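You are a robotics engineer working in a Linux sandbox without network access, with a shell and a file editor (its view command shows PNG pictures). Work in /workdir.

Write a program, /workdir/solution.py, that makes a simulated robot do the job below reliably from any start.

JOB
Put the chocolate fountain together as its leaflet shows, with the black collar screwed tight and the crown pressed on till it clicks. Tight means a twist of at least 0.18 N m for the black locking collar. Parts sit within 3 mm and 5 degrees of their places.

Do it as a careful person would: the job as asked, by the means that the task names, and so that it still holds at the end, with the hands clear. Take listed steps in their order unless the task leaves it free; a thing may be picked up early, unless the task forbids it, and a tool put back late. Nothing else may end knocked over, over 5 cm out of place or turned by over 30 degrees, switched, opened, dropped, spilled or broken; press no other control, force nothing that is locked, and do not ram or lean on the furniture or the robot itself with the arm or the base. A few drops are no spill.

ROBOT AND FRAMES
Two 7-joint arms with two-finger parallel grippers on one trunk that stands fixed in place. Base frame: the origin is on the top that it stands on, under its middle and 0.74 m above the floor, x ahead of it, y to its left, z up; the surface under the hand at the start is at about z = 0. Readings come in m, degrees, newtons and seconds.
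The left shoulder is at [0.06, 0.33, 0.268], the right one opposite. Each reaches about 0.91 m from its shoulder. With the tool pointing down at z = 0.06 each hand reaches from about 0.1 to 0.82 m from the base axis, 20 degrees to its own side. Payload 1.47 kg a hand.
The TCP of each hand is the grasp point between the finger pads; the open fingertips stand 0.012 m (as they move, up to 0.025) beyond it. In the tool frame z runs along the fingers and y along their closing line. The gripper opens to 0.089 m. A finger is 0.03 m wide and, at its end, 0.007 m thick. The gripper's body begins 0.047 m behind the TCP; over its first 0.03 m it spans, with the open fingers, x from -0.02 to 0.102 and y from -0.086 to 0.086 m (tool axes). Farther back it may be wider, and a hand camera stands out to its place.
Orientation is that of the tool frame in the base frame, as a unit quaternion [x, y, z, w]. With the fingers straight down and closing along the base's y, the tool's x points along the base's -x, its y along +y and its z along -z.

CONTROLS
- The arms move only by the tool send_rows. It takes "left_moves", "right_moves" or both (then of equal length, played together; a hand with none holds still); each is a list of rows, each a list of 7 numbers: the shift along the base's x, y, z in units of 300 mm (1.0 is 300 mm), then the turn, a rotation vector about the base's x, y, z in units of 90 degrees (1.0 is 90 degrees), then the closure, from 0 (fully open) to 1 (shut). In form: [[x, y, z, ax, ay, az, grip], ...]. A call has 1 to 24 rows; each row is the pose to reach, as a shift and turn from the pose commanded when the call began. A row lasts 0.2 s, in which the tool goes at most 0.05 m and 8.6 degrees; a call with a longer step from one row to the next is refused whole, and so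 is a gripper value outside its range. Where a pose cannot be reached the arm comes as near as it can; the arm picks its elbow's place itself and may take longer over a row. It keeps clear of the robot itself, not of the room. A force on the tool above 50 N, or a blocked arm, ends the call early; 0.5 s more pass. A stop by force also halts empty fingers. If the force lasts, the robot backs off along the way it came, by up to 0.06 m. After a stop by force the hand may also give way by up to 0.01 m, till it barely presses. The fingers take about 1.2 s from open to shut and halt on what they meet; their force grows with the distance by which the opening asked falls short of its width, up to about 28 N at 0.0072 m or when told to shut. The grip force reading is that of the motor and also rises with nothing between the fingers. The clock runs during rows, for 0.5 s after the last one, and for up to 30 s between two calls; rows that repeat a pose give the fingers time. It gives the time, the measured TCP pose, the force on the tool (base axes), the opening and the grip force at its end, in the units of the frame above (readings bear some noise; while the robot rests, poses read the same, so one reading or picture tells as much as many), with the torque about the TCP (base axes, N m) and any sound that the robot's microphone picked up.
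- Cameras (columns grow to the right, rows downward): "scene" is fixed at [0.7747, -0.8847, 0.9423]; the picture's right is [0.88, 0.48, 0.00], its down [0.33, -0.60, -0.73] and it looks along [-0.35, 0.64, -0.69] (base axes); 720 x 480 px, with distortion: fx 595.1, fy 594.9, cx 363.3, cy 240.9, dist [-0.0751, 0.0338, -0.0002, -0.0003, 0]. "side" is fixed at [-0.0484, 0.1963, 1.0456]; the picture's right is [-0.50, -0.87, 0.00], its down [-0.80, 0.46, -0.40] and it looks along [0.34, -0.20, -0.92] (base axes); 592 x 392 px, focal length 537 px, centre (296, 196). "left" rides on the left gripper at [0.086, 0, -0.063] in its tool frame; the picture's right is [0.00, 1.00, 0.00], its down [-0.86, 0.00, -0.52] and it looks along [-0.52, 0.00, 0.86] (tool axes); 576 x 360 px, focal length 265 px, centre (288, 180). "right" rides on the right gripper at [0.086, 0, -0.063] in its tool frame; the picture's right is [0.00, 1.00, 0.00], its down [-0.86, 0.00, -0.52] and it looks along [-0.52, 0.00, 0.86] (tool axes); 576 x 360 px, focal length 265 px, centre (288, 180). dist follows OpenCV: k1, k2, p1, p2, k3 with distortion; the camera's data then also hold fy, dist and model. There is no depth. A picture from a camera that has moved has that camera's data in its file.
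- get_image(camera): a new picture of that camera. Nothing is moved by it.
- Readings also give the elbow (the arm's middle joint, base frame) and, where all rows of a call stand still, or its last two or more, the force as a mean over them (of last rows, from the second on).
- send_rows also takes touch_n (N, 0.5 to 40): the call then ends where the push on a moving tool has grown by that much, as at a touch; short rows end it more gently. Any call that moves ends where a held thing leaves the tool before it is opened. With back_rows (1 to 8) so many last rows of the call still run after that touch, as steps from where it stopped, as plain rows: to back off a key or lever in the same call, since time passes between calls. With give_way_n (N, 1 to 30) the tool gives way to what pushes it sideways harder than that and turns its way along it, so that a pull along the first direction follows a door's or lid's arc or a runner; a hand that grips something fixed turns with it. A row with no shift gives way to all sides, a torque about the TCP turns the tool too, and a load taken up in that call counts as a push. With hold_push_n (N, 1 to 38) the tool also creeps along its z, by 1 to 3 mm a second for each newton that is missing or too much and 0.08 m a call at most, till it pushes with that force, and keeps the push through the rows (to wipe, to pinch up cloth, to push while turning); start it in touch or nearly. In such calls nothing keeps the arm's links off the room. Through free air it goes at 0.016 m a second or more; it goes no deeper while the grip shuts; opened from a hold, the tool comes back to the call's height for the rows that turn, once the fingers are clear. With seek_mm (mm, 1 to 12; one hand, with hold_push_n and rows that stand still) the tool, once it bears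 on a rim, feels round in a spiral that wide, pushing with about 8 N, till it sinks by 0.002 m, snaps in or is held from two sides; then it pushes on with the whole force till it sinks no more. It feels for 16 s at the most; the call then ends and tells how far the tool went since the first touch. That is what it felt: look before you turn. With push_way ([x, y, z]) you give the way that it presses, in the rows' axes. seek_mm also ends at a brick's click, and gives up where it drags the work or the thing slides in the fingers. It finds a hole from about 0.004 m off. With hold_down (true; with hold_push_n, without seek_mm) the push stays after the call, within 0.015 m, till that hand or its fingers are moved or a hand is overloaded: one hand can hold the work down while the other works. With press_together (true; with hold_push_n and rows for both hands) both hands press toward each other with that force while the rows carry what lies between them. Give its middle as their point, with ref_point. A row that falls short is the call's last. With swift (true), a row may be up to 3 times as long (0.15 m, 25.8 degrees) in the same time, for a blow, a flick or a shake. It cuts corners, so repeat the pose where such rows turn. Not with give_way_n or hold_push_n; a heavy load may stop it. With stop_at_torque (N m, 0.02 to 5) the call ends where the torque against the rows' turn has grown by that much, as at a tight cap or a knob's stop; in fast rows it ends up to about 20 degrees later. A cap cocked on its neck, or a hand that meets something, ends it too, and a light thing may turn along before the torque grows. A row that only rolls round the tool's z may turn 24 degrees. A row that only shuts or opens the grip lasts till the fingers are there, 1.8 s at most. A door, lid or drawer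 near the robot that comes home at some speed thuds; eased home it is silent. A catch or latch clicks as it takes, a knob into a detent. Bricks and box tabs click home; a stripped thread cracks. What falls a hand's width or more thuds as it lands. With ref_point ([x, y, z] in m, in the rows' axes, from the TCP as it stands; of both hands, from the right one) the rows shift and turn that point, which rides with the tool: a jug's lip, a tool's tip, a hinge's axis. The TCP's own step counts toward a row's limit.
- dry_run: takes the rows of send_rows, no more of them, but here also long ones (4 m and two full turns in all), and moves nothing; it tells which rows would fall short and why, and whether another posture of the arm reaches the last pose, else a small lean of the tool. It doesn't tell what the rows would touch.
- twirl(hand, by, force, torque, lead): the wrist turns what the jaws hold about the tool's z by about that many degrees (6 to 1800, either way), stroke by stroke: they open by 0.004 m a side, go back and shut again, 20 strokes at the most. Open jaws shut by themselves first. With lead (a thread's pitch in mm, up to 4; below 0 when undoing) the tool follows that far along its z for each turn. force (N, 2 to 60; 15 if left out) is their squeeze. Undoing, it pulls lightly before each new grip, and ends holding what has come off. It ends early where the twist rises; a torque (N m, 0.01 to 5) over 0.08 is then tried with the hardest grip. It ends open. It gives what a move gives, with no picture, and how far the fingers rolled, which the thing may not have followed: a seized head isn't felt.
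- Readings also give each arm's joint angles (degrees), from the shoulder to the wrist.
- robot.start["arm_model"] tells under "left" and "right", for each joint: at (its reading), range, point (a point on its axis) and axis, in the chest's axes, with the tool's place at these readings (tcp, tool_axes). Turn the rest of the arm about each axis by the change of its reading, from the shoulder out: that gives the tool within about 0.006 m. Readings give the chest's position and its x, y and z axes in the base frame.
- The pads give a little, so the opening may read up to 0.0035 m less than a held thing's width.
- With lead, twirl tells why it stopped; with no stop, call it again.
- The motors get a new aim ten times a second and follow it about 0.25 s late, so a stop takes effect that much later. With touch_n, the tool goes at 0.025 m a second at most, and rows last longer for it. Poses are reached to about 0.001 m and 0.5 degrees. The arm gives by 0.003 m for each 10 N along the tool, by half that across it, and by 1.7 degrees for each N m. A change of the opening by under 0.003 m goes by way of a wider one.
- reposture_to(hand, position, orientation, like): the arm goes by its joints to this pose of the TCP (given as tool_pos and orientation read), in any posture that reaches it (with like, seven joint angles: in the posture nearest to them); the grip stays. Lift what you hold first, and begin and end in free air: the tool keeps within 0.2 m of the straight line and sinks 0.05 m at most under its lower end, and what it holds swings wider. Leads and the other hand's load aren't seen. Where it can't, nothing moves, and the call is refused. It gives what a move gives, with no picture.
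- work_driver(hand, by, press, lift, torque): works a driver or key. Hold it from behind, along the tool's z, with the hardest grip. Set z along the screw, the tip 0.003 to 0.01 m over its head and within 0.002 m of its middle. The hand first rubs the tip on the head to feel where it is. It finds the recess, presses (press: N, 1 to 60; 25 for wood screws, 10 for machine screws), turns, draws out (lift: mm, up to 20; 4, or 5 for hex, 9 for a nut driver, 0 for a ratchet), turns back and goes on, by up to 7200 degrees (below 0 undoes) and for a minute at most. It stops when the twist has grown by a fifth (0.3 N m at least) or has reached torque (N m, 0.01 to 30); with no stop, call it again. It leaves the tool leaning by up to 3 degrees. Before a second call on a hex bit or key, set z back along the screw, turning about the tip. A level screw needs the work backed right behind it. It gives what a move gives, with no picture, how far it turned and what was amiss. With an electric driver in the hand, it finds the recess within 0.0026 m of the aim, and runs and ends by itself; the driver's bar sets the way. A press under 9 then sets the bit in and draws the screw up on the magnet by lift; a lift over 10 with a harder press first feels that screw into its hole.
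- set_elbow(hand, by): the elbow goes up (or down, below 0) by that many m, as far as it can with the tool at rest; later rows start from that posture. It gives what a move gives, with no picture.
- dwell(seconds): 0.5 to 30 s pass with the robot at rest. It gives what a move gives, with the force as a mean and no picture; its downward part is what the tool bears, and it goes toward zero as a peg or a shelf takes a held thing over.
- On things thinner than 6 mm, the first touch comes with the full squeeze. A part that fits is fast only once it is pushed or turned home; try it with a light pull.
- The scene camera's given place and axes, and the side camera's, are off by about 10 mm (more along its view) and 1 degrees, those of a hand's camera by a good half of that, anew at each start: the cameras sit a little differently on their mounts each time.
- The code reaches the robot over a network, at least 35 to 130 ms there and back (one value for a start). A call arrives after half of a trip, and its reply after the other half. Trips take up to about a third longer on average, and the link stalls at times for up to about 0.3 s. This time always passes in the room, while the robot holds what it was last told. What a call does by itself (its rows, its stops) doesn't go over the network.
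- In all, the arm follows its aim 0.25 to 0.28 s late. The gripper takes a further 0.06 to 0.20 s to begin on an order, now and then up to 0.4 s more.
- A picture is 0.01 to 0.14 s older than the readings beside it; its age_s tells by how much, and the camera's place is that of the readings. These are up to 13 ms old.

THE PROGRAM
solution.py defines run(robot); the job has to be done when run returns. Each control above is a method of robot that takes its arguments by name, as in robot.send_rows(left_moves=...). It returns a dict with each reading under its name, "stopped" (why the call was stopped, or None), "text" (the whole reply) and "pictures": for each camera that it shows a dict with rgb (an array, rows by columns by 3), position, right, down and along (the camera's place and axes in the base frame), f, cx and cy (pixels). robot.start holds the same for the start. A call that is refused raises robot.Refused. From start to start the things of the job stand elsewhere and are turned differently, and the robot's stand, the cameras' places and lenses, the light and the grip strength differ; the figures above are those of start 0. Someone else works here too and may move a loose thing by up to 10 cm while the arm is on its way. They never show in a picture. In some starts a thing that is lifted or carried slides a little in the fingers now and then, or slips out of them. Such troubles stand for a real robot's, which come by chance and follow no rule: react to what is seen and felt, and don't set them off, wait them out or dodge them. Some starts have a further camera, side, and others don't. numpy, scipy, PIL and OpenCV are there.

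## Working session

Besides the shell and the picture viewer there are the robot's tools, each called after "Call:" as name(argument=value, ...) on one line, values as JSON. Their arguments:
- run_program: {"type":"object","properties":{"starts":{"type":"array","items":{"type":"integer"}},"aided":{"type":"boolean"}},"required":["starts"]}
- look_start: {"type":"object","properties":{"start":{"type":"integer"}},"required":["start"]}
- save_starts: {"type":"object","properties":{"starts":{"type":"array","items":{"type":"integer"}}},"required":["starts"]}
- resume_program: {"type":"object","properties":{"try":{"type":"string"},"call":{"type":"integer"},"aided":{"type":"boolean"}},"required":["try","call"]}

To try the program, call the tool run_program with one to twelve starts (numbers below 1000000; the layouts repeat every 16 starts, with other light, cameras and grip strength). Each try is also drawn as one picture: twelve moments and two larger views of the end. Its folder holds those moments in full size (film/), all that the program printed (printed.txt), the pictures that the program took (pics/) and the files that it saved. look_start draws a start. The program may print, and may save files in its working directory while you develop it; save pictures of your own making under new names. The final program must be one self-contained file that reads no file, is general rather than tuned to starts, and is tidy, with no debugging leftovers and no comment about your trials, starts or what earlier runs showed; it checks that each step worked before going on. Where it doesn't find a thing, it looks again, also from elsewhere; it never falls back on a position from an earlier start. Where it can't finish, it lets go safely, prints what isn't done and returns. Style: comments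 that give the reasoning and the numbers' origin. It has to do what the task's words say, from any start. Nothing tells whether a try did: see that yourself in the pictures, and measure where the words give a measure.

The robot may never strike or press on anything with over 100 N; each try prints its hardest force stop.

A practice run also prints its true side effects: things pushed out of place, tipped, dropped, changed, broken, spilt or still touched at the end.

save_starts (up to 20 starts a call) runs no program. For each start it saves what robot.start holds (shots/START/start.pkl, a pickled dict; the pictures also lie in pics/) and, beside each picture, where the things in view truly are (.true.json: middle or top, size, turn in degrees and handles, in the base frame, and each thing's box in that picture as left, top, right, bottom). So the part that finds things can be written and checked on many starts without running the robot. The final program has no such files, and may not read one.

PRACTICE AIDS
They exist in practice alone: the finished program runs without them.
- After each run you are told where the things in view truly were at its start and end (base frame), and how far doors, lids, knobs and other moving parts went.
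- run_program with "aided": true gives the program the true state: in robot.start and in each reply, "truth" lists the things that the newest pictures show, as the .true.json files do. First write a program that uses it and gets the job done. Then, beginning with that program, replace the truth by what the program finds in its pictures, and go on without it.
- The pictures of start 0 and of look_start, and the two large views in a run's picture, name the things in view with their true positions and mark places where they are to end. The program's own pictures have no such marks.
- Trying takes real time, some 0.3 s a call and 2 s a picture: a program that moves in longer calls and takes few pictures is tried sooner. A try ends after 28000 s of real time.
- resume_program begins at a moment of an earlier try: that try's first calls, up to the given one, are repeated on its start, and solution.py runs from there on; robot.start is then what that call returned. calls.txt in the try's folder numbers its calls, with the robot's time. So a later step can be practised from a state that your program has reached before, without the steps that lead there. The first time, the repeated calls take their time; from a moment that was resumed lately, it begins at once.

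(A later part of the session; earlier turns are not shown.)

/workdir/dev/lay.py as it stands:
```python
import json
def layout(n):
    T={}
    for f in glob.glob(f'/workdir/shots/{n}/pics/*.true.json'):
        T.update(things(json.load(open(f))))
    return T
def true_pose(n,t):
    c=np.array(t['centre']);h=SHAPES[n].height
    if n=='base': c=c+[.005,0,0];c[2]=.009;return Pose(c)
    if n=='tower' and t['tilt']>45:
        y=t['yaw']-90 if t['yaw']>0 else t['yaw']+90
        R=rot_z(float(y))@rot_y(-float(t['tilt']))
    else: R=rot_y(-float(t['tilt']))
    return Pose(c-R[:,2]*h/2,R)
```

```bash
cd /workdir; sed -n 1,250p src/h_job.py
```

```text
# ---------------------------------------------------------------------------------------- grips

# The tool's pose in the part's frame, the width between the pads, their opening beforehand, the hand as balls.
Grip = collections.namedtuple("Grip", "cost pose width opening load")


def make_grips(cost, pose, width):
    """A grip with 8 mm of room at each finger, and a dearer one with 4 mm for parts that lie close together."""
    return [Grip(cost + extra, pose, width, width + 2 * room, np.vstack([hand_balls(width + 2 * room), hand_balls(width)]))
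            for extra, room in ((0, 0.008), (80, 0.004))]


def band_grips(radius, low, leans, cost=0.0):
    """Grips on a band of this radius (mm), with the pads' lowest corner at height low (mm).

    Leans are from the part's axis, with the camera uppermost, or lowermost if below 0; the first is liked best.
    """
    grips = []
    for lean in leans:
        # The corner lies so far from the axis that the pad meets the band within 2 mm above it.
        slope, side = np.tan(np.radians(np.clip(abs(lean), 1, 89))), -1 if lean < 0 else 1
        aside = side * np.clip(2 / slope - 2 * slope, -min(13, radius - 4), 15)
        axes, corner = tool_axes(0.0, -float(lean)), np.array([-0.015 * side, 0, fingertip(radius / 500)])
        pose = Pose(np.array([aside, 0, low]) / 1000 - axes @ corner, axes)
        grips += make_grips(cost + abs(lean - leans[0]), pose, radius / 500)
    return grips


def cross_grips(radius, height, leans, cost):
    """Grips for a part that lies in a tight spot: across its axis at this height, with the camera on either side."""
    pads = UP * (fingertip(radius / 500) - 0.011)
    attitudes = [tool_axes(0.0, -float(lean)) @ rot_z(flip) for lean in leans for flip in (0.0, 180.0)]
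    return [grip for axes in attitudes
            for grip in make_grips(cost, Pose(UP * height / 1000 - axes @ pads, axes), radius / 500)]


def rim_grips():
    """The basin is too wide for the fingers, so they pinch 22 mm of its wall, which slants by 31.5 degrees."""
    axes = rot_y(31.5) @ rot_z(90.0) @ rot_y(180.0)
    pose = Pose(np.array([0.085, 0, 0.0318]) + axes[:, 2] * (0.022 - fingertip(0.007)), axes)
    return [grip for way in (0.0, 180.0) for grip in make_grips(0, pose * Pose(R=rot_z(way)), 0.007)[:1]]


GRIPS = {
    "ring": band_grips(20.9, 1.5, (0, 15, 30, -20)) + band_grips(20.9, 1.5, (50,), 200),
    "basin": rim_grips(),
    "collar": band_grips(17.6, 3, (0, 15, 30, 45, -15, -30)),
    "auger": band_grips(12, 88, (0, 30)) + band_grips(12, 70, (60, 90), 80) + cross_grips(12, 20, (90, 115, 140), 200),
    "tower": (band_grips(18.2, 86, (75, 60, 90)) + band_grips(20.8, 48, (75, 90), 15)
              + band_grips(15.6, 121, (0, 25, 50), 15) + cross_grips(23.5, 24, (90, 115, 140), 60)
              + cross_grips(23.5, 10, (90, 115, 140, 155), 300)),
    # Tiers are held by their necks. The lower a tier's seat, the more the hand must lean to pass the tower.
    "large tier": band_grips(25.3, 20.5, (55, 65, 45)),
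    "medium tier": band_grips(22.7, 19.5, (35, 20, 50)),
    "small tier": band_grips(20.2, 17.5, (0, 20, 35, 50, -20)),
    "crown": (band_grips(26.9, 6, (0, 20, 40, -15, -30)) + cross_grips(26.9, 22, (60, 85, 110), 200)
              + cross_grips(20.3, -6.5, (135,), 300)),
}

# -------------------------------------------------------------------------------------- the job

# In the leaflet's order: how high each part's foot sits over the base's foot, as felt on lowering it.
SEATS = {"ring": 0.075, "basin": 0.081, "collar": 0.084, "auger": 0.100, "tower": 0.084,
         "large tier": 0.1135, "medium tier": 0.153, "small tier": 0.189, "crown": 0.222}
# How high its foot is when it meets the rim over which it must slide with the least play.
RIMS = {"ring": 0.098, "basin": 0.098, "collar": 0.098, "auger": 0.119, "tower": 0.099,
        "large tier": 0.153, "medium tier": 0.189, "small tier": 0.219, "crown": 0.234}
# The collar first rests on its thread, 3 turns of 2 mm up; the crown on its catch.
LOOSE = {"collar": 0.006, "crown": 0.002}
PITCH = 0.002
LIFT = 0.035  # frees a part of its pedestal or peg, and of low neighbours
HEADROOM = 0.03  # over the fountain's top: a part that slides in the fingers may hang 2 cm lower
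TIGHT = 0.25  # N m: the 0.18 that is asked for, and three times the reading's noise

# A place to put a part, how far over it the part arrives, and how far to the side of it it rises to that height.
Goal = collections.namedtuple("Goal", "pose rise aside")


class Job:
    def __init__(self, robot):
        # Until the board is found, it is taken to lie where it brings the leaflet and the fridge nearest.
        self.link, self.room = Link(robot), Room((0.325, -0.05))
        self.arms = {hand: Arm(self.link, hand, self.room) for hand in HANDS}
        for hand, arm in self.arms.items():
            arm.other = self.arms[OTHER[hand]]
        self.scout = Scout(self.arms, self.room)
        self.stubs, self.grip, self.clicked = [], None, False
        self.failed = []  # (arm, tool pose) of picks that went wrong

    # ---------------------------------------------------------------------------------- places

    def seat(self, name):
        return Pose([*self.room.parts["base"].p[:2], BOARD_TOP + SEATS[name]])

    def seat_goal(self, name):
        """The part rises 25 mm outside the basin, and arrives high enough to clear the top even if it has slid."""
        pose = self.seat(name).moved(UP * LOOSE.get(name, 0))
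        top = max(self.room.parts[other].p[2] + SHAPES[other].height for other in self.room.mounted)
        return Goal(pose, top + HEADROOM - pose.p[2], SHAPES["basin"].radius + SHAPES[name].radius + 0.025)

    def is_placed(self, name):
        """Whether the part was last seen at its seat, or as high over it as it rests before it is fastened."""
        pose, middle = self.room.parts[name], SHAPES[name].middle
        off = pose.to_world(middle) - self.seat(name).to_world(middle)
        return (np.hypot(*off[:2]) < 0.0028 and -0.0028 < off[2] < 0.0028 + LOOSE.get(name, 0)
                and angle_between(pose.axis, UP) < 4.5)

    def spare_goals(self, name):
        """Free places on the board to set a part down, the roomiest first.

        Long parts are laid flat; a crown that is upside down can be turned back by way of its side.
        """
        attitudes = [Pose()] * (name not in ("tower", "auger")) + lying(name)[::3] * (name in LYING)
        spots = ColourMap.area(self.room.board - BOARD_HALF, self.room.board + BOARD_HALF)[::8, ::8].reshape(-1, 3)
        found = []
        for attitude, spot in itertools.product(attitudes, spots):
            pose = attitude.moved(spot + UP * BOARD_TOP)
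            points = pose.to_world(BULKS[name].cover[:, :3])
            if (self.room.floor(points) > 0).all():
                room = min(np.min(self.room.distances(points, [name])[1:]),
                           np.linalg.norm(points[:, None, :2] - self.stubs, axis=-1).min() - 0.025)
                found.append((min(room, 0.05) - 0.05 * np.linalg.norm(spot[:2] - self.room.board), room, pose))
        return [Goal(pose, 0.03, 0.0) for _, room, pose in sorted(found, key=lambda item: -item[0]) if room > 0.015]

    # -------------------------------------------------------------------------------- planning

    def landings(self, arm, name, grip, goal):
        """The ways to hold the part over the goal: options, and free (costs, option numbers, postures); or None."""
        options = [Option(0, [tool.moved(UP * rise) for rise in np.linspace(0, goal.rise, 6)], grip.load)
                   for tool in around(goal.pose, grip.pose)]
        batches = list(arm.free_postures(options, [name], lambda q, _: 0))
        return (options, *(np.concatenate(column)[::5] for column in zip(*batches))) if batches else None

    def failures(self, arm, tool):
        """How often a pick much like this one has gone wrong: within 2 cm and some 20 degrees."""
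        return sum(arm is other and np.linalg.norm(tool.p - tried.p) < 0.02 and np.linalg.norm(tool.R - tried.R) < 0.5
                   for other, tried in self.failed)

    def picks(self, arm, name, goal):
        """Yields (plan, option, grip) for picking the part up so that this arm can take it to the goal."""
        pose, options, owners, landings = self.room.parts[name], [], [], {}
        back = 0.06 if pose.p[2] < 0.15 else 0.1  # high on the fountain the fingers must also pass the tower
        for k, grip in enumerate(GRIPS[name]):
            own = [Option(grip.cost + 150 * self.failures(arm, tool),
                          [tool.moved(-tool.axis * back * share) for share in (0, 0.5, 1)], grip.load)
                   for tool in around(pose, grip.pose)]
            own = [option for option in own if arm.hand_room(option, [name]) > 0]
            if own:
                if grip.pose not in landings:
                    landings[grip.pose] = self.landings(arm, name, grip, goal)
                if landings[grip.pose]:
                    options, owners = options + own, owners + [k] * len(own)

        def effort(q, which):
            total, owner = 0.25 * joint_distance(q, arm.q), np.array(owners)[which]
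            for k in set(owner):
                _, costs, _, ends = landings[GRIPS[name][k].pose]
                total[owner == k] += (costs + 0.7 * joint_distance(q[owner == k, None], ends)).min(1)
            return total

        for plan in itertools.islice(arm.plans(options, [name], effort), 12):
            option = options[plan.option]
            if arm.straight_way(plan.posture, [option.tools[0].moved(UP * LIFT)]) is not None:
                yield plan, option, GRIPS[name][owners[plan.option]]

    def best_pick(self, name, goal):
        """The cheaper of the two arms' best picks as (arm, plan, option, grip), or None."""
        found = [(arm, *pick) for arm in self.arms.values() for pick in itertools.islice(self.picks(arm, name, goal), 1)]
        return min(found, key=lambda pick: pick[1].cost, default=None)

    def choose(self, name):
        """A goal and a pick for the part: straight to its seat, else to a place from where that can be done."""
        for arm in self.arms.values():
            arm.park()
        goal, pose = self.seat_goal(name), self.room.parts[name]
        pick = self.best_pick(name, goal)
        if pick:
            return goal, pick
        for spare in self.spare_goals(name)[:18]:
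            self.room.parts[name] = spare.pose
            onward = self.best_pick(name, goal)
            self.room.parts[name] = pose
            pick = onward and self.best_pick(name, spare)
            if pick:
                return spare, pick
        self.scout.forget(name)
        raise Trouble("neither arm can take the %s from where it lies" % name)

    # -------------------------------------------------------------------------------- handling

    def reach_round(self, arm, name, plan, option, grip):
        """Bring the open fingers round a part, after a last look at it."""
        planned, middle = self.room.parts[name], SHAPES[name].middle
        arm.enter([plan])
        arm.set_gap(grip.opening)
        if not self.scout.confirm(name, self.scout.picture(arm)):
            self.scout.forget(name)
            raise Trouble("the %s is not where it was" % name)
        pose = self.room.parts[name]
        shift = pose.to_world(middle) - planned.to_world(middle)
        tools = [tool.turned(swing(planned.axis, pose.axis), planned.to_world(middle)).moved(shift) for tool in option.tools]
        as_planned = is_near(name, planned, pose) or (
            angle_between(planned.axis, pose.axis) < 15 and arm.straight_way(arm.q, tools[::-1]) is not None)
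        if not as_planned or arm.hand_room(option._replace(tools=tools), [name]) < -0.001:
            raise Trouble("the %s lies otherwise than it seemed" % name)
        arm.go(tools[1])
        arm.move(tools[0], step=0.005, touch_n=5)
        if np.linalg.norm(arm.tool.p - tools[0].p) > 0.004:
            raise Trouble("the fingers met something at the %s" % name)

    def pick(self, arm, name, plan, option, grip):
        self.grip = grip
        self.reach_round(arm, name, plan, option, grip)
        arm.set_gap(0)
        # The pads give by up to 3.5 mm.
        if not -0.0045 < arm.gap - grip.width < 0.002:
            self.scout.forget(name)
            raise Trouble("the fingers closed to %.0f mm on the %s" % (1000 * arm.gap, name))
        arm.held, arm.in_hand = name, grip.pose.inverse()
        self.scout.forget(name)

    def lift(self, arm):
        """Raise the held part straight up till it is clear of its surroundings, or as far as the arm can."""
        tools = [arm.tool.moved(UP * height) for height in (LIFT, 0.07, 0.11, 0.16)]
        tools = [tool for tool in tools if arm.straight_way(arm.q, [tool]) is not None] or tools[:1]
        arm.go(max(tools, key=lambda tool: min(arm.load_clearance(tool.p, tool.R, arm.load()).min(), 0.012)))

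    def carry(self, arm, goal):
        """Take the held part to over the goal. It stays low till it is beside it, so that a slip does little harm."""
        landings = self.landings(arm, arm.held, self.grip._replace(pose=arm.in_hand.inverse()), goal)
        toward = ((arm.tool * arm.in_hand).to_world(SHAPES[arm.held].middle) - goal.pose.p) * [1, 1, 0]
        aside = toward * min(1, goal.aside / (np.linalg.norm(toward) + 1e-9))
        fall = UP * (goal.pose.p[2] + goal.rise - BOARD_TOP - 0.045)
        ways = []
        if landings:
            options, costs, numbers, ends = landings
            costs = costs + 0.7 * joint_distance(ends, arm.q)
            for k in np.argsort(costs)[:8]:
                over = options[numbers[k]].tools[-1]
                rising = arm.straight_way(ends[k], [over])
                if rising is not None:
                    out = [over.moved(aside - fall * share) for share in (0, 0.5, 1) if np.linalg.norm(aside) > 0.09]
                    out, entry = arm.free_part(rising[-1], out)
                    plan = Plan(costs[k] + 0.3 * joint_distance(entry, arm.q) - 15 * len(out), len(ways), ends[k], entry)
                    ways.append((plan, out[:1] * (len(out) > 1) + [over] * bool(out)))
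        for tool in ways[arm.enter(sorted((plan for plan, _ in ways), key=lambda plan: plan.cost)).option][1]:
            arm.go(tool)
```

```bash
cd /workdir; sed -n 251,470p src/h_job.py; cat dev/hooks.py dev/chaos.py dev/r0.py dev/r3.py dev/t20.py
```

```text
    def align(self, arm, doubt):
        """Measure the held part over the fountain and line it up there; returns its height over its seat."""
        for _ in range(3):
            # The tower's mouth nearly touches the camera of the hand that holds it, and hides the rest.
            self.scout.measure_held(arm, from_beside=doubt or arm.held == "tower")
            goal, part = self.seat_goal(arm.held), arm.tool * arm.in_hand
            if angle_between(part.axis, UP) < 6 and np.linalg.norm((part.p - goal.pose.p)[:2]) < 0.02:
                arm.go(Pose(goal.pose.p + UP * (goal.rise - HEADROOM + 0.01), swing(part.axis, UP) @ part.R) * arm.in_hand.inverse())
                return (arm.tool * arm.in_hand).p[2] - goal.pose.p[2]
            self.carry(arm, goal)
            doubt = True
        raise Trouble("the %s does not stay put in the fingers" % arm.held)

    @staticmethod
    def feel_in(arm, weight, probes):
        """Press on a part that is caught, and step toward the side that bears; returns whether it came free."""
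        rows = [-UP * 0.0015] + [-UP * 0.0025] * 4  # some 4 N
        for _ in range(probes):
            arm.shift(rows)
            # About a point 3 cm up its axis, a rim's push from below and a wall's from the side turn it alike.
            force, torque = arm.wrench((arm.tool * arm.in_hand).to_world(UP * 0.03))
            if force[2] + weight < 1.5 and np.hypot(*force[:2]) < 2:
                return True
            step = 0.001 * unit(np.cross(UP, torque))
            rows = [UP * 0.0045] + [step + UP * rise for rise in (0.0045, 0.0025, 0.001, 0, 0, 0, 0)]
        return False

    def insert(self, arm, name):
        """Lower the held part over its rim and onto its seat, by feel."""
        goal = self.seat_goal(name)
        rim = BOARD_TOP + RIMS[name] - goal.pose.p[2]
        # A part that goes no farther when it is this near to its seat is down, and has slid in the fingers.
        near = min(0.008, 0.45 * rim)
        for attempt in range(4):
            short = self.align(arm, doubt=attempt > 0)
            arm.shift([STILL] * 3)
            weight, bottom = -arm.reading("mean force")[2], arm.tool.p[2] - short
            for _ in range(4):
                touched = arm.sink(short + 0.01, [short - rim, short, short + 0.004])
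                short = arm.tool.p[2] - bottom
                if short < 0.003 or not self.feel_in(arm, weight, 3 if short < near else 8):
                    break
                short = arm.tool.p[2] - bottom
            if touched and short < near:
                return
            arm.go(Pose([*arm.tool.p[:2], bottom + goal.rise], arm.tool.R))
        raise Trouble("the %s does not go down" % name)

    def press(self, arm):
        """Press the held crown down, 3 N harder each time, till it clicks; the arm stops itself at 50 N."""
        for _ in range(14):
            self.clicked = self.clicked or any(sound in self.link.sounds for sound in ("snap", "click"))
            if self.clicked or arm.reading("wrist_force")[2] > 35:
                return
            arm.shift([-UP * 0.001] * 3)

    def let_go(self, arm):
        arm.held = None
        arm.set_gap(self.grip.opening)
        arm.back_off()

    def check_seated(self, arm, name, loose=0.0):
        """Let go of a part on the fountain. Touch has told how deep it sits; pictures tell that it stays there."""
        self.room.parts[name] = self.seat(name).moved(UP * loose)
        self.let_go(arm)
        for view in self.scout.views_of(name, self.scout.picture(arm)):
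            if self.scout.track([view], self.room.mounted + [name]) and self.scout.shows(name, view):
                return
        self.scout.forget(name)
        raise Trouble("the %s is not seen in its place" % name)

    def transfer(self, name):
        goal, (arm, plan, option, grip) = self.choose(name)
        self.failed.append((arm, option.tools[0]))
        self.pick(arm, name, plan, option, grip)
        self.lift(arm)
        self.failed.pop()
        self.carry(arm, goal)
        if goal.aside:
            self.link.sounds = ""
            self.insert(arm, name)
            if name == "crown":
                self.press(arm)
            self.check_seated(arm, name, 0 if self.clicked else LOOSE.get(name, 0))
        else:
            self.lay_down(arm)

    def reach_seated(self, name, grip):
        """Bring the open fingers of either arm round a part on the fountain, from above; returns that arm."""
        for arm in self.arms.values():
            arm.park()
        options = [Option(0, [tool, tool.moved(UP * 0.03), tool.moved(UP * 0.06)], grip.load)
                   for tool in around(self.room.parts[name], grip.pose)]
        # The last joint does the screwing, so it should stand in the middle of its range.
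        found = [(arm, plan) for arm in self.arms.values() for plan in itertools.islice(
            arm.plans(options, [name], lambda q, _: 0.3 * joint_distance(q, arm.q) + np.abs(q[:, 6])), 1)]
        if not found:
            raise Trouble("neither arm reaches the %s" % name)
        (arm, plan), self.grip = min(found, key=lambda item: item[1].cost), grip
        self.reach_round(arm, name, plan, options[plan.option], grip)
        return arm

    def tighten(self):
        """Screw the collar down, and feel that it is tight."""
        grip = band_grips(17.6, 4, (0,))[0]
        arm, seat = self.reach_seated("collar", grip), self.seat("collar")
        lowest, middle = (seat * grip.pose).p[2], self.room.parts["collar"].to_world(SHAPES["collar"].middle)
        for _ in range(4):
            arm.go(Pose([*middle[:2], max(arm.tool.p[2], lowest + PITCH)], swing(arm.tool.axis, -UP) @ arm.tool.R))
            if self.link.call("twirl", hand=arm.hand, by=720, force=15, torque=TIGHT, lead=1000 * PITCH)["stopped"]:
                break
        arm.set_gap(0)
        for _ in range(8):
            arm.rows([(STILL, arm.tool.axis * np.radians(1.5))] * 4)
            twist = -arm.reading("wrist_torque") @ arm.tool.axis
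            if twist > TIGHT:
                break
        self.check_seated(arm, "collar")
        if twist < TIGHT - 0.04:
            raise Trouble("the collar is not tight (%.2f N m)" % twist)

    def press_home(self):
        """Press on a crown that rests loosely on the tower."""
        arm = self.reach_seated("crown", GRIPS["crown"][0])
        arm.set_gap(0)
        self.link.sounds = ""
        self.press(arm)
        self.check_seated(arm, "crown")
        if not self.clicked:
            raise Trouble("the crown has not clicked")

    # --------------------------------------------------------------------------------- mishaps

    def set_down(self, arm):
        """Put the held part on a free place; if it sits too askew for that, the hand takes its usual pose."""
        name, goals = arm.held, self.spare_goals(arm.held)[:12]
        for in_hand, goal in itertools.product((arm.in_hand, self.grip.pose.inverse()), goals):
            arm.in_hand = in_hand
            with contextlib.suppress(Blocked):
                self.carry(arm, goal)
                break
        self.lay_down(arm)

    def lay_down(self, arm):
        """Lower the held part straight down till it touches, and let go."""
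        name, part = arm.held, arm.tool * arm.in_hand
        height = part.to_world(BULKS[name].cover[:, :3])[:, 2].min() - BOARD_TOP
        arm.sink(height + 0.02, [height, height + 0.004, height + 0.008])
        self.room.parts[name] = arm.tool * arm.in_hand
        self.let_go(arm)
        self.scout.inspect(name, self.scout.picture(arm))

    def recover(self):
        """After a mishap: set down what is still held, and get the open hands clear."""
        for arm in self.arms.values():
            if arm.held:
                with contextlib.suppress(Trouble):  # emptied fingers take a moment to shut
                    arm.shift([STILL] * 3)
                if arm.gap > self.grip.width - 0.006:
                    self.set_down(arm)
                else:
                    self.scout.forget(arm.held, (arm.tool * arm.in_hand).p)
                    arm.held = None
            if arm.closure == 1:
                arm.set_gap(self.grip.opening)
            if arm.load_clearance(arm.tool.p, arm.tool.R, arm.load()).min() < 0.015:
                arm.back_off()

    # ------------------------------------------------------------------------------ the whole

    def mount(self, name):
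        """Bring one part to its seat and fasten it, starting afresh after each mishap."""
        for attempt in range(10):
            try:
                if attempt:
                    self.recover()
                if name not in self.room.parts:
                    self.scout.find(name, self.seat(name))
                if not self.is_placed(name):
                    self.transfer(name)
                if name in self.room.parts and self.is_placed(name):
                    if name == "collar":
                        self.tighten()
                    if name == "crown" and not self.clicked:
                        self.press_home()
                    self.room.parts[name] = self.seat(name)
                    self.room.mounted.append(name)
                    return
            except Trouble as trouble:
                print("While fitting the %s: %s." % (name, trouble))
        raise Trouble("the %s could not be fitted" % name)

    def assemble(self):
        self.scout.survey()
        # The ring's pedestal and the auger's peg stay on the board.
        self.stubs = np.array([self.room.parts[name].p[:2] for name in ("base", "ring", "auger") if name in self.room.parts])
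        for name in SEATS:
            self.mount(name)

    def withdraw(self):
        """Leave nothing in the hands, and take them away."""
        with contextlib.suppress(Trouble):
            self.recover()
        for arm in self.arms.values():
            with contextlib.suppress(Trouble):
                if arm.held:
                    self.lay_down(arm)
                arm.park()


def run(robot):
    job = Job(robot)
    try:
        job.assemble()
    except Trouble as trouble:
        print("Not done, as %s: %s." % (trouble, ", ".join(name for name in SEATS if name not in job.room.mounted)))
    else:
        print("The fountain is put together: the collar is tight and the crown has clicked.")
    job.withdraw()


# ---- development hooks: log to files, never steer
import pickle, traceback, os
np.set_printoptions(precision=1, suppress=True, linewidth=200)
NAMES={'black locking collar':'collar','brown crown cup':'crown','chocolate fountain base':'base','cream auger':'auger','large steel tier':'large tier','medium steel tier':'medium tier','small steel tier':'small tier','red sealing ring':'ring','steel chocolate basin':'basin','stepped steel tower':'tower','teal fountain board':'board','chocolate fountain leaflet':'leaflet'}
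LIMITS=[110,8];TR={};SHOTS=[];LOGF=[];CTX={'clock':0,'n':0,'depth':0,'job':None,'cpu':time.process_time(),'t0':time.time(),'trouble':0}
def note(*a):
    if not LOGF: LOGF.append(open('log.txt','w'))
    print('%4.0f %4.0f'%(CTX['clock'],time.time()-CTX['t0']),'  '*CTX['depth'],*a,file=LOGF[0],flush=True)
def err(name,pose):
    t=TR.get(name)
    if pose is None: return 'none'+(' true %s t%s'%(t['centre'],t['tilt']) if t else '')
    m=pose.to_world(SHAPES[name].middle);s='at %s tilt %.1f'%(m*1000,angle_between(pose.axis,UP))
    if t:
        c=np.array(t['centre'])
        if name=='base': c=c+.005*np.array([np.cos(np.radians(t['yaw']+90)),np.sin(np.radians(t['yaw']+90)),0])
        s+=' ERR %s dt %.0f'%((m-c)*1000,angle_between(pose.axis,UP)-t['tilt'])+(' (old)' if t['n']!=CTX['pic'] else '')
    return s
_call=Link.call
def _logged(self,control,**k):
    CTX['n']+=1;before=self.reply;raw=getattr(self.robot,control);got={}
    class R:
        Refused=self.robot.Refused
        def __getattr__(s,n):
            def f(**kk): got['r']=raw(**kk);return got['r']
            return f
    robot,self.robot=self.robot,R()
    try: return _call(self,control,**k)
    finally:
        self.robot=robot;r=got.get('r')
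        if r is None: note('REFUSED',control)
        else:
            CTX['clock']=r.get('clock',CTX['clock'])
            if r.get('truth'):
                CTX['pic']=CTX['n'];t=r['truth'];t=t['things'] if isinstance(t,dict) else t
                if control=='get_image':
                    for x in t:
                        n=NAMES.get(x['name'],x['name']);o=TR.get(n);job=CTX['job']
                        if o and job and n in job.room.parts and o.get('free') and np.linalg.norm(np.subtract(o['centre'],x['centre']))>.004: note('MOVED',n,o['centre'],'->',x['centre'],'tilt',x['tilt'])
                        TR[n]=dict(x,n=CTX['n'],free=job and n in job.room.parts)
            extra={a:b for a,b in r.items() if not a.startswith(('stops so far','head pan','stopped in','left_','right_','chest','left joints','right joints')) and a not in('pictures','text','truth','clock','stopped','arm_model')}
            h=k.get('hand') or ('left' if 'left_moves' in k else 'right')
            opts={a:b for a,b in k.items() if a not in('left_moves','right_moves','hand','position','orientation','like','camera')}
            if control!='get_image':
                q=np.array(r[h+'_joint angles']);F=np.array(r[h+'_wrist_force'])
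                if extra or (r['stopped'] and 'changed by' not in r['stopped']) or control=='twirl' or np.abs(F).max()>9 or abs(r[h+'_wrist_torque'][2])>.12 or os.environ.get('ALL') or ('like' in k and np.abs(q-k['like']).max()>20):
                    note('.',CTX['n'],control,h,opts,'p',np.array(r[h+'_tool_pos'])*1000,'F',F,'T',np.array(r[h+'_wrist_torque'])*100,'gap %.1f'%(r[h+'_finger_gap']*1000),extra or '',(r['stopped'] or '')[:70],np.round(q-k['like']) if 'like' in k else '')
Link.call=_logged
def wrap(cls,meth,after=None,show=True):
    f=getattr(cls,meth)
    def g(self,*a,**k):
        names=[x if isinstance(x,str) else x.hand for x in a if isinstance(x,(str,Arm))]
        if show: note(meth,*names);CTX['depth']+=1
        t=time.process_time()
        try: r=f(self,*a,**k)
        except Trouble as e: note('TROUBLE in',meth,e);CTX['trouble']+=3*(meth=='find');raise
        finally:
            if show: CTX['depth']-=1
        if after: after(self,r,time.process_time()-t,*a,**k)
        return r
    setattr(cls,meth,g)
def _pic(s,v,t,arm):
    if len(SHOTS)>LIMITS[0] or CTX['trouble']>LIMITS[1]: raise RuntimeError('dev limit')
    P=lambda p:(p.p,p.R)
    SHOTS.append(dict(n=CTX['n'],clock=CTX['clock'],hand=arm.hand,casts={h:c.cast for h,c in s.cameras.items()},gap=v.gap,balls=np.float32(v.robot_balls),png=cv2.imencode('.png',v.rgb)[1],stated=P(v.stated),f=v.focal,c=v.centre,
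        mounts={h:P(c.mount) for h,c in s.cameras.items()},truth=dict(TR),parts={n:P(p) for n,p in s.room.parts.items()},board=s.room.board,held=arm.held,in_hand=P(arm.in_hand) if arm.held else None,q=arm.q,qo=arm.other.q));v.number=len(SHOTS)-1
wrap(Scout,'picture',_pic,False)
def _survey(s,r,t):
    note('cpu %.0f'%t,'mounts',[(c.mount.p*1000,Rotation.from_matrix(c.mount.R).as_rotvec()*1000,c.cast*100) for c in s.cameras.values()])
    for n,p in s.room.parts.items(): note('  ',n,err(n,p))
wrap(Scout,'survey',_survey);wrap(Scout,'inspect');wrap(Scout,'find')
wrap(Scout,'confirm',lambda s,r,t,name,view:note('confirm',name,'#%d'%view.number,r,'m %.2f'%match([view],name,s.room.parts[name],s.room.without(name)),'views',len(s.seen[name]),err(name,s.room.parts[name])),False)
def _held(s,V,t,arm,**k):
    v=V[0]
    p=v.tool*arm.in_hand;g=CTX['job'].grip.pose;nom=v.tool*g.inverse();m=SHAPES[arm.held].middle
    note('held',arm.held,'#%d'%v.number,'a',*['%.2f'%agreement([u],arm.held,p,s.room.without(arm.held))[0] for u in V],'slide',(p.to_world(m)-nom.to_world(m))@v.tool.R*1000,np.degrees(np.cross(nom.axis,p.axis)@v.tool.R),err(arm.held,p))
wrap(Scout,'measure_held',_held,False)
wrap(Scout,'track',lambda s,r,t,v,*a:note('track #%d'%v[-1].number,r,err('base',s.room.parts['base'])),False)
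def _shows(s,r,t,name,v):
    pose,others,sh=s.room.parts[name],s.room.without(name),grid(0.0015,0.0005,(-0.001,0,0.001))
    note('shows',name,'#%d'%v.number,r,'m %.2f'%match([v],name,pose.moved(sh[agreement([v],name,pose,others,sh).argmax()]),others),err(name,pose))
wrap(Scout,'shows',_shows,False)
def _choose(s,r,t,name):
    goal,(arm,plan,option,grip)=r
    note('chose',arm.hand,'cost %.0f'%plan.cost,'lean %.0f'%angle_between(grip.pose.axis,-UP),'width %.1f open %.1f'%(grip.width*1000,grip.opening*1000),'q',np.round(plan.posture),'goal',goal.pose.p*1000,'cpu %.0f'%t)
wrap(Job,'choose',_choose,False)
wrap(Job,'pick',lambda s,r,t,arm,*a:note('gripped gap %.1f'%(arm.gap*1000),'F',arm.reading('wrist_force'),'grip',arm.reading('grasp_force')),False)
wrap(Job,'carry',lambda s,r,t,arm,*a:note('carried gap %.1f'%(arm.gap*1000),'q',np.round(arm.q),'F',arm.reading('wrist_force')),False)
def _sink(arm,r,t,*a):
    p=arm.tool*arm.in_hand;g=CTX['job'].seat_goal(arm.held).pose;note('sank',arm.held,r,'off',(p.p-g.p)*1000)
wrap(Arm,'sink',_sink,False)
def _wrench(arm,r,t,about):
    p=arm.tool*arm.in_hand;g=CTX['job'].seat_goal(arm.held).pose;note('  probe off',(p.p-g.p)*1000,'F',r[0],'T',r[1]*100)
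wrap(Arm,'wrench',_wrench,False)
for _m in ('mount','tighten','press','press_home','set_down','withdraw'): wrap(Job,_m)
wrap(Job,'recover',lambda s,r,t:CTX.update(trouble=CTX['trouble']+1))
_print=print
def print(*a,**k):
    if not k: note('PRINT',*a)
    _print(*a,**k)
_run=run
def run(robot):
    init=Job.__init__
    def i(s,r): init(s,r);CTX['job']=s
    Job.__init__=i
    try: _run(robot)
    except Exception: note(traceback.format_exc());print('CRASH')
    note('END calls',CTX['n'],'pics',len(SHOTS),'cpu %.0f'%(time.process_time()-CTX['cpu']))
    note('TRUE',{n:(np.array(t['centre'])*1000,t['tilt']) for n,t in TR.items()})
    pickle.dump(SHOTS,open('shots.pkl','wb'))

# ---- development only: let go of the held part at random moments, to try the recovery
LIMITS[:]=[130,16]
CH={'rng':None,'n':collections.Counter(),'due':{}}
_plain=Link.call
def _chaos(self,control,**k):
    r=_plain(self,control,**k);job=CTX['job']
    if CH['rng'] is None: CH['rng']=np.random.default_rng(int(time.time()*1e6)%2**32)
    for arm in job.arms.values():
        if arm.held and control in('send_rows','reposture_to') and (k.get('hand')==arm.hand or arm.hand+'_moves' in k) and 'touch_n' not in k:
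            n=arm.held
            if n not in CH['due']: CH['due'][n]=CH['rng'].integers(1,6) if CH['rng'].random()<CHANCE.get(n,.6) else -1
            CH['due'][n]-=1
            if CH['due'][n]==0:
                part=arm.tool*arm.in_hand;note('DROP',n,part.to_world(SHAPES[n].middle)*1000,'tilt %.0f'%angle_between(part.axis,UP))
                c=1-(arm.gap+.012)/FULL_GAP
                _plain(self,'send_rows',**{arm.hand+'_moves':[[0,0,0,0,0,0,c]]*3})
                raise Trouble('the part slipped out of the fingers')
    return r
Link.call=_chaos
CHANCE={}
_recover=Job.recover
def _rec(s):
    try: _recover(s)
    finally: pass
def _found(s,r,t,name,*a):
    x=TR.get(name);note('PRINT','FOUND',name,err(name,s.room.parts.get(name)))
wrap(Scout,'find',_found,False)
# load the shots of a whole run
exec(open('/workdir/dev/d1.py').read().replace("'abcde'","'abcdefgh'"))
def shots(run):
    D=pickle.load(open(glob.glob(f'/workdir/runs/{run}/shots.pkl')[0],'rb'));return D
def cams(d):
    C={h:Camera() for h in HANDS}
    for h,c in C.items(): c.mount=Pose(*d['mounts'][h]);c.cast=d.get('casts',{}).get(h,c.cast)
    return C
def view(d,C=None):
    st=Pose(*d['stated']);C=C or cams(d)
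    v=View(dict(rgb=cv2.imdecode(d['png'],1),position=st.p,right=st.R[:,0],down=st.R[:,1],along=st.R[:,2],f=d['f'],cx=d['c'][0]+.5,cy=d['c'][1]+.5),C[d['hand']],d['gap'],np.float64(d['balls']));v.hand=d['hand'];v.mounts=C
    v.truth=d['truth'];v.parts={n:Pose(*p) for n,p in d['parts'].items()};v.board=d['board'];v.held=d['held'];v.in_hand=Pose(*d['in_hand']) if d['held'] else None;v.number=0
    return v
def room_of(v):
    r=Room(v.board);r.parts=dict(v.parts);return r
# a job as it stood at a shot
exec(open('/workdir/dev/r0.py').read())
class Stub:
    class Refused(Exception): pass
    def __init__(s): s.start={}
def put(job,h,q,gap=.088):
    p,R=forward(h,q);job.link.reply.update({h+'_joint angles':np.array(q),h+'_tool_pos':p,h+'_orientation':Rotation.from_matrix(R).as_quat(),h+'_finger_gap':gap})
def job_at(D,k):
    d=D[k];v=view(d);job=Job(Stub());job.room.board=v.board;job.room.parts=dict(v.parts)
    job.room.mounted=['base']+[n for n in SEATS if n in v.parts and job.is_placed(n)]
    job.scout.cameras.update(v.mounts);put(job,v.hand,d['q'],v.gap);put(job,OTHER[v.hand],d['qo'])
    job.stubs=np.array([v.board+o for o in ((-.105,.125),(-.1,-.11))]);return job,v
def parked(job):
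    for h in HANDS: q=PARKED[h].copy();q[6]=job.arms[h].q[6];put(job,h,q)
# t20.py run name shots... : replay find's search
exec(open('/workdir/dev/r3.py').read())
D=shots(sys.argv[1]);name=sys.argv[2]
for ks in sys.argv[3:]:
    ks=list(map(int,ks.split(',')));V=[view(D[k]) for k in ks];room=room_of(V[-1]);room.parts.pop(name,None);T=V[-1].truth[name]
    f=sorted([it for A in attitudes_of(name) for it in search(V,name,A,room)],key=lambda it:-it[0])
    print(ks,'true tilt',T['tilt'],[('%.2f'%s,'e%.0f'%(1000*np.linalg.norm(p.to_world(SHAPES[name].middle)-T['centre'])),'t%.0f'%angle_between(p.axis,UP)) for s,p in f[:5]])
```

```bash
cd /workdir; ls runs | tail -12; ls runs/025*45* ; cat dev/d1.py; cat dev/sum.py; grep -n "crown" runs/025*45*/log.txt | head -60 | cut -c1-220
```

```text
024_start37
024_start41
024_start42
024_start44
025_start36
025_start38
025_start39
025_start40
025_start43
025_start45
025_start46
025_start47
calls.txt
film
film.png
log.txt
pics
printed.txt
shots.pkl
solution.py
import sys;sys.path.insert(0,'/workdir/dev');from util import *
exec(src(*os.environ.get('SRC','abcde')));exec(open('/workdir/dev/x0.py').read().split('PARK=')[0]);exec(open('/workdir/dev/lay.py').read())
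import time
def data(n,run='015'):
    D=pickle.load(open(glob.glob(f'/workdir/runs/{run}_start{n}/views.pkl')[0],'rb'));mounts={h:Pose() for h in HANDS};V=[]
    for d in D:
        p=dict(d['pic']);p['rgb']=cv2.imdecode(p['rgb'],1);v=View(p,d['hand'],d['gap'],np.vstack([d['balls'],FIXED_BALLS]),mounts);v.tag=d['tag'];v.truth=d['truth'];v.read=Pose(*d['read']);V.append(v)
    return V,D[-1]['truth'],mounts
def sheet(I,cols,f='/workdir/dev/v.png'):
    I=list(I)
    while len(I)%cols: I.append(I[0]*0)
    cv2.imwrite(f,np.vstack([np.hstack(I[i:i+cols]) for i in range(0,len(I),cols)]))
def draw(v,traces,box=None,k=3,gam=.7,centre=None):
    im=cv2.resize(v.rgb[:,:,::-1],None,fx=k,fy=k,interpolation=cv2.INTER_CUBIC);im=np.uint8(255*(im/255)**gam)
    P=np.concatenate([t.pixels for t in traces]+[np.zeros((0,2))])
    for u in (P+.5)*k-.5: cv2.circle(im,tuple(np.int32(u*8)),6,(0,255,0),-1,cv2.LINE_AA,3)
    if box:
        c=(P.max(0)+P.min(0))/2 if centre is None else np.array(centre)
        c=np.int32(np.clip(c*k,[box[0]//2,box[1]//2],[576*k-box[0]//2,360*k-box[1]//2]));im=im[c[1]-box[1]//2:c[1]+box[1]//2,c[0]-box[0]//2:c[0]+box[0]//2]
    return np.ascontiguousarray(im)
def exact(T):
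    b=np.array([*T['board']['centre'][:2],0]);P={}
    for n,o in (('base',(.01,0,.009)),('ring',(-.105,.125,.016)),('basin',(.055,.2,.009)),('large tier',(.075,-.175,.009)),('medium tier',(.07,-.328,.009)),('auger',(-.1,-.11,.009))):
        if np.hypot(*(np.array(T[n]['centre'])-b-o)[:2])<.01: P[n]=Pose(b+o)
    return P
def cdata(n):
    V,T,m=data(n);M=pickle.load(open('/workdir/dev/mounts.pkl','rb'))[n]
    for h in HANDS: m[h]=Pose(*M[h])
    for v in V: v.refresh()
    return V,T,m
# sum.py run [-v]: one block per start
import sys,re,glob
for d in sorted(glob.glob('/workdir/runs/%s_start*'%sys.argv[1]),key=lambda d:int(d.split('start')[-1])):
    try: L=open(d+'/log.txt').read().split('\n')
    except OSError: print(d,'no log');continue
    out=[];odd=[];cur=None
    for l in L:
        w=l.split()
        if len(w)<3: continue
        t,k=w[0],w[2]
        if k=='mount': cur=[''.join(x[:4] for x in w[3:4]),''];out.append(cur)
        elif cur and k=='chose': cur[1]+=w[3][0].upper()
        elif cur and k=='held': cur[1]+='h';idle=True
        elif cur and k=='probe': cur[1]+='.'
        elif cur and k=='sank': z=float(re.findall(r'-?[\d.]+',l.split('off')[1])[2]);cur[1]+='(%.0f)'%z
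        elif cur and k=='shows': cur[1]+=' '+re.search(r'm 0(\.\d+)',l).group(1)
        if k in('DROP','PRINT','MOVED','Traceback','find') and not(k=='MOVED' and 'collar [0.3' in l and '0.1]' in l) or ('heard' in l and 'snap' not in l) or (k=='track' and 'False' in l) or 'Error' in l or (k=='.' and re.search('stopped|left the|out of reach',l) and not re.search('twirl|changed by',l)):
            x=' '.join(w[2:]);x=re.sub(r' p \[.*gap','',x)
            if not x.startswith('PRINT The fountain is put'): odd.append(t+' '+x[:150])
        if k=='END': end=t+'s '+' '.join(w[3:])
    ok=any('The fountain is put' in l for l in L)
    print('== %s %s %s: '%(d.split('_')[-1],'OK' if ok else 'FAIL',end)+' | '.join(a+' '+b for a,b in out))
    for o in odd[:int(sys.argv[2]) if len(sys.argv)>2 else 10]: print('     ',o)
13:  92  181     crown at [238.7 369.4  18.9] tilt 1.4 ERR [-0.3  0.4 -2.1] dt 1
210:1115 2928  confirm crown #69 True m 0.72 views 4 at [238.5 369.   21. ] tilt 0.0 ERR [-0.5  0.  -0. ] dt 0
213:1130 2970  sank crown True off [-136.5    5.8 -204.6]
214:1133 2978  MOVED crown [0.239, 0.369, 0.021] -> [0.242, 0.02, 0.031] tilt 73
215:1133 2978  inspect crown
216:1133 2979    confirm crown #70 True m 0.74 views 1 at [242.2  19.3  31. ] tilt 72.9 ERR [ 0.2 -0.7 -0. ] dt -0
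217:1133 2979  PRINT STUNT crown aim tilt 75 at [242.2  19.3  31. ] tilt 72.9 ERR [ 0.2 -0.7 -0. ] dt -0
218:1133 2979  mount crown
219:1133 2979    find crown
220:1153 3018      inspect crown
221:1161 3034        confirm crown #73 True m 0.51 views 3 at [349.4  55.6 113.8] tilt 62.4 ERR [107.4  35.6  82.8] dt -11
222:1161 3034    PRINT FOUND crown at [349.4  55.6 113.8] tilt 62.4 ERR [107.4  35.6  82.8] dt -11
223:1166 3171    TROUBLE in choose neither arm can take the crown from where it lies
224:1166 3171    PRINT While fitting the crown: neither arm can take the crown from where it lies.
226:1166 3171    find crown
227:1205 3241      inspect crown
228:1216 3259        confirm crown #76 False m 0.30 views 2 at [391.6  67.3 110.9] tilt 63.6 ERR [149.6  47.3  79.9] dt -9
229:1222 3272        confirm crown #77 False m 0.22 views 2 at [391.6  67.3 110.9] tilt 63.6 ERR [149.6  47.3  79.9] dt -9
230:1222 3272      inspect crown
231:1227 3283        confirm crown #78 True m 0.43 views 3 at [374.4  71.2 112.7] tilt 63.0 ERR [132.4  51.2  81.7] dt -10
232:1227 3283    PRINT FOUND crown at [374.4  71.2 112.7] tilt 63.0 ERR [132.4  51.2  81.7] dt -10
233:1232 3422    TROUBLE in choose neither arm can take the crown from where it lies
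234:1232 3422    PRINT While fitting the crown: neither arm can take the crown from where it lies.
236:1232 3422    find crown
237:1272 3494      inspect crown
238:1284 3516        confirm crown #81 True m 0.43 views 3 at [413.7  60.3 112.2] tilt 65.4 ERR [171.7  40.3  81.2] dt -8
239:1284 3516    PRINT FOUND crown at [413.7  60.3 112.2] tilt 65.4 ERR [171.7  40.3  81.2] dt -8
240:1290 3652    TROUBLE in choose neither arm can take the crown from where it lies
241:1290 3652    PRINT While fitting the crown: neither arm can take the crown from where it lies.
243:1290 3652    find crown
244:1388 3848      inspect crown
245:1411 3894        confirm crown #90 True m 0.43 views 4 at [450.1 -10.4 119.9] tilt 70.0 ERR [208.1 -30.4  88.9] dt -3
246:1411 3894    PRINT FOUND crown at [450.1 -10.4 119.9] tilt 70.0 ERR [208.1 -30.4  88.9] dt -3
247:1414 4036    TROUBLE in choose neither arm can take the crown from where it lies
248:1414 4036    PRINT While fitting the crown: neither arm can take the crown from where it lies.
250:1414 4036    find crown
251:1455 4115      inspect crown
252:1470 4143        confirm crown #93 True m 0.47 views 3 at [242.4  19.4  30.2] tilt 73.0 ERR [ 0.4 -0.6 -0.8] dt 0
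253:1470 4143    PRINT FOUND crown at [242.4  19.4  30.2] tilt 73.0 ERR [ 0.4 -0.6 -0.8] dt 0
255:1489 4190    confirm crown #94 True m 0.72 views 4 at [242.6  19.4  30.9] tilt 72.8 ERR [ 0.6 -0.6 -0.1] dt -0
259:1504 4237    PRINT While fitting the crown: the part slipped out of the fingers.
261:1508 4245    find crown
262:1527 4295      inspect crown
263:1537 4313        confirm crown #97 True m 0.55 views 3 at [333.3  40.4 114.6] tilt 70.3 ERR [127.3  22.4  86.6] dt -34
264:1537 4313    PRINT FOUND crown at [333.3  40.4 114.6] tilt 70.3 ERR [127.3  22.4  86.6] dt -34
265:1542 4453    TROUBLE in choose neither arm can take the crown from where it lies
266:1542 4453    PRINT While fitting the crown: neither arm can take the crown from where it lies.
268:1542 4453    find crown
269:1637 4620      inspect crown
270:1654 4642        confirm crown #106 False m 0.15 views 3 at [452.   28.1 110.6] tilt 75.8 ERR [246.   10.1  82.6] dt -28
271:1663 4657        confirm crown #107 False m 0.00 views 3 at [452.   28.1 110.6] tilt 75.8 ERR [246.   10.1  82.6] dt -28
272:1663 4657      inspect crown
273:1673 4673        confirm crown #108 False m 0.14 views 3 at [464.   -1.5 113.4] tilt 71.5 ERR [258.  -19.5  85.4] dt -33
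274:1677 4681        confirm crown #109 False m 0.14 views 3 at [464.   -1.5 113.4] tilt 71.5 ERR [258.  -19.5  85.4] dt -33
275:1725 4768      TROUBLE in find the crown is nowhere to be seen
276:1725 4768    TROUBLE in find the crown is nowhere to be seen
277:1725 4768    PRINT While fitting the crown: the crown is nowhere to be seen.
279:1725 4768    find crown
321:1746 4788  TRUE {'ring': (array([384.,   2.,  87.]), 0), 'basin': (array([385.,   3., 106.]), 0), 'auger': (array([385.,   3., 173.]), 0), 'tower': (array([384.,   3., 168.]), 0), 'large tier': (array([384.,   3., 13
```

```bash
cd /workdir; grep -n -A32 "  tighten" runs/025_start38/log.txt | cut -c1-260 | head -60; grep -h twirl runs/023*/log.txt | grep -o "stopped.*\|gap.*" | cut -c1-200 | head -20
```

```text
79: 392  921    tighten
80- 399  935      confirm collar #33 True m 0.57 views 1 at [384.8  51.5 105.5] tilt 0.3 ERR [-0.2 -0.5 -0.5] dt 0
81- 457 1086      . 186 twirl right {'by': 720, 'force': 15, 'torque': 0.25, 'lead': 2.0} p [385.4  51.3 122.3] F [0.  0.4 0.5] T [-2. -2.  2.] gap 53.7 {'fingers rolled': 720.0, 'strokes': 6}  
82- 496 1213      . 188 twirl right {'by': 720, 'force': 15, 'torque': 0.25, 'lead': 2.0} p [385.2  52.  121.3] F [ 0.1 -0.3 -0.2] T [0. 1. 1.] gap 53.8 {'fingers rolled': 374.0, 'strokes': 5} the twist at the wrist rose to the torque asked for 
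83- 499 1226      . 190 send_rows right {} p [385.2  52.  121.3] F [ 0.6 -0.3  1.5] T [-2.  6. 13.] gap 35.1   
84- 500 1233      . 191 send_rows right {} p [385.2  52.  121.3] F [-0.2 -0.2 -0.6] T [  5. -10.  25.] gap 35.1   
85- 502 1240      . 192 send_rows right {} p [385.2  52.1 121.3] F [ 0.4  0.  -0.3] T [ 6. -1. 23.] gap 34.5   
86- 503 1247      . 193 send_rows right {} p [385.2  52.1 121.3] F [0.6 0.5 1.3] T [-16.  23.  19.] gap 34.5   
87- 505 1254      . 194 send_rows right {} p [385.2  52.1 121.3] F [ 3.2  3.5 -0.2] T [ 1.  7. 24.] gap 34.5   
88- 508 1271      . 196 send_rows right {} p [385.2  50.6 121.2] F [ 0.5 -1.1 -2.8] T [-7. -7. 18.] gap 34.5   
89- 510 1279      . 197 send_rows right {} p [385.   50.5 121.3] F [-0.6 -1.9 -1.5] T [ 3.  6. 16.] gap 34.5   
90- 514 1289      MOVED collar [0.385, 0.052, 0.106] -> [0.385, 0.05, 0.1] tilt 0
91- 514 1289      track #34 True at [384.9  49.3  68.5] tilt 0.0 ERR [-0.1 -0.5 -0.5] dt 0
92- 514 1289      shows collar #34 True m 0.57 at [384.9  49.3 100.5] tilt 0.0 ERR [-0.1 -0.7  0.5] dt 0
93- 514 1289      TROUBLE in tighten the collar is not tight (0.16 N m)
94- 514 1289    PRINT While fitting the collar: the collar is not tight (0.16 N m).
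95- 514 1289    recover
96: 514 1289    tighten
97- 519 1301      confirm collar #35 True m 0.51 views 2 at [384.6  49.7  98.9] tilt 1.6 ERR [-0.4 -0.3 -1.1] dt 2
98- 537 1347      . 208 twirl right {'by': 720, 'force': 15, 'torque': 0.25, 'lead': 2.0} p [384.7  50.  122.8] F [ 0.7  1.3 -0.1] T [2. 2. 4.] gap 52.2 {'fingers rolled': 0.0, 'strokes': 2} the twist at the wrist rose to the torque asked for 
99- 540 1360      . 210 send_rows right {} p [384.8  50.  122.8] F [ 1.6 -0.3 -0.3] T [-1. -4. 21.] gap 34.7   
100- 542 1367      . 211 send_rows right {} p [384.8  50.1 122.8] F [0.3 0.3 0.1] T [-9. -7. 23.] gap 34.7   
101- 543 1373      . 212 send_rows right {} p [384.9  50.1 122.7] F [-0.1  0.2 -1.1] T [-15. -22.  30.] gap 34.7   
102- 546 1382      track #36 True at [384.5  49.7  68.5] tilt 0.0 ERR [-0.5 -0.  -0.5] dt 0
103- 546 1382      shows collar #36 True m 0.54 at [384.5  49.7 100.5] tilt 0.0 ERR [-0.5 -0.3  0.5] dt 0
104- 562 1415  confirm auger #37 True m 0.56 views 4 at [275.  -58.3  73. ] tilt 0.0 ERR [-0.  -0.3  0. ] dt 0
105- 568 1425  gripped gap 22.9 F [ 0.  -1.  -0.4] grip 28.3
106- 580 1452  carried gap 22.9 q [ 30.  55.  38.  70. -34.  65.  55.] F [ 0.1 -0.4 -0.1]
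107- 584 1462  sank auger True off [-12.7 134.6 -88.6]
108- 588 1471  MOVED auger [0.275, -0.058, 0.073] -> [0.433, 0.2, 0.02] tilt 90
109- 588 1472  inspect auger
110- 588 1472    confirm auger #38 True m 0.66 views 1 at [436.2 201.3  21.9] tilt 89.5 ERR [3.2 1.3 1.9] dt -1
111- 588 1472  PRINT STUNT auger aim tilt 90 at [436.2 201.3  21.9] tilt 89.5 ERR [3.2 1.3 1.9] dt -1
112- 588 1472  mount auger
113- 588 1472    find auger
114- 605 1512      inspect auger
115- 614 1531        confirm auger #41 True m 0.85 views 3 at [434.1 200.5  19. ] tilt 90.3 ERR [ 1.1  0.5 -1. ] dt 0
116- 614 1531    PRINT FOUND auger at [434.1 200.5  19. ] tilt 90.3 ERR [ 1.1  0.5 -1. ] dt 0
117- 618 1541    chose right cost 226 lean 90 width 24.0 open 40.0 q [ 30.  59.  39.  70. -37.  63.  56.] goal [384.5  49.7 109. ] cpu 2
118- 627 1559    confirm auger #42 True m 0.67 views 4 at [433.8 200.4  19.4] tilt 89.9 ERR [ 0.8  0.4 -0.6] dt -0
119- 632 1568    gripped gap 22.8 F [0.3 0.9 0.1] grip 28.2
120- 642 1593    carried gap 22.8 q [  40.    9.   41.  140. -101.   90.  146.] F [ 0.1  0.  -0.6]
121- 642 1598    track #43 False at [384.5  49.7  68.5] tilt 0.0 ERR [-0.5 -0.  -0.5] dt 0
122- 642 1598    held auger #43 a 0.49 slide [-1.2 -0.   2.3] [0.  3.1 0.3] at [384.4  48.3 221.2] tilt 2.8 ERR [1.4 0.3 0.2] dt 2
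123- 648 1610    sank auger True off [ 1.7  3.3 20.3]
124- 649 1617      probe off [ 1.6  3.2 20.3] F [-0.6 -0.5  4.4] T [-4.2  0.5 -0.1]
125- 651 1625      probe off [ 1.7  2.  20.4] F [ 0.  -1.   5.9] T [ 1.9 -0.2 -2.1]
126- 654 1634      probe off [ 1.9  2.9 20.4] F [-0.2 -0.7  3.1] T [-0.   1.8 -1.7]
127- 656 1641      probe off [ 0.3  3.6 20.6] F [-0.9 -0.2  3.8] T [-3.7  2.  -2.6]
128- 658 1650      probe off [ 0.   2.  20.5] F [-0.5 -0.7  3.7] T [-0.8  2.  -0.7]
gap 53.0 {'fingers rolled': 720.0, 'strokes': 6}  
gap 52.1 {'fingers rolled': 343.0, 'strokes': 5} the twist at the wrist rose to the torque asked for 
gap 53.6 {'fingers rolled': 720.0, 'strokes': 6}  
gap 52.9 {'fingers rolled': 368.0, 'strokes': 5} the twist at the wrist rose to the torque asked for 
gap 54.3 {'fingers rolled': 720.0, 'strokes': 6}  
gap 53.9 {'fingers rolled': 373.0, 'strokes': 5} the twist at the wrist rose to the torque asked for 
gap 53.6 {'fingers rolled': 720.0, 'strokes': 6}  
gap 53.1 {'fingers rolled': 367.0, 'strokes': 5} the twist at the wrist rose to the torque asked for 
gap 53.9 {'fingers rolled': 720.0, 'strokes': 6}  
gap 54.0 {'fingers rolled': 374.0, 'strokes': 5} the twist at the wrist rose to the torque asked for 
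gap 54.2 {'head pan, tilt': [-10.7, 63.1], 'fingers rolled': 720.0, 'strokes': 5}  
gap 53.9 {'head pan, tilt': [-10.7, 63.1], 'fingers rolled': 377.0, 'strokes': 5} the twist at the wrist rose to the torque asked for 
gap 51.7 {'fingers rolled': 720.0, 'strokes': 6}  
gap 52.5 {'fingers rolled': 367.0, 'strokes': 5} the twist at the wrist rose to the torque asked for 
gap 54.1 {'fingers rolled': 720.0, 'strokes': 6}  
gap 53.1 {'fingers rolled': 373.0, 'strokes': 5} the twist at the wrist rose to the torque asked for 
gap 53.8 {'fingers rolled': 720.0, 'strokes': 6}  
gap 53.9 {'fingers rolled': 375.0, 'strokes': 5} the twist at the wrist rose to the torque asked for 
gap 53.7 {'head pan, tilt': [-17.7, 61.5], 'fingers rolled': 720.0, 'strokes': 5}  
gap 53.5 {'head pan, tilt': [-17.7, 61.5], 'fingers rolled': 364.0, 'strokes': 5} the twist at the wrist rose to the torque asked for 
```

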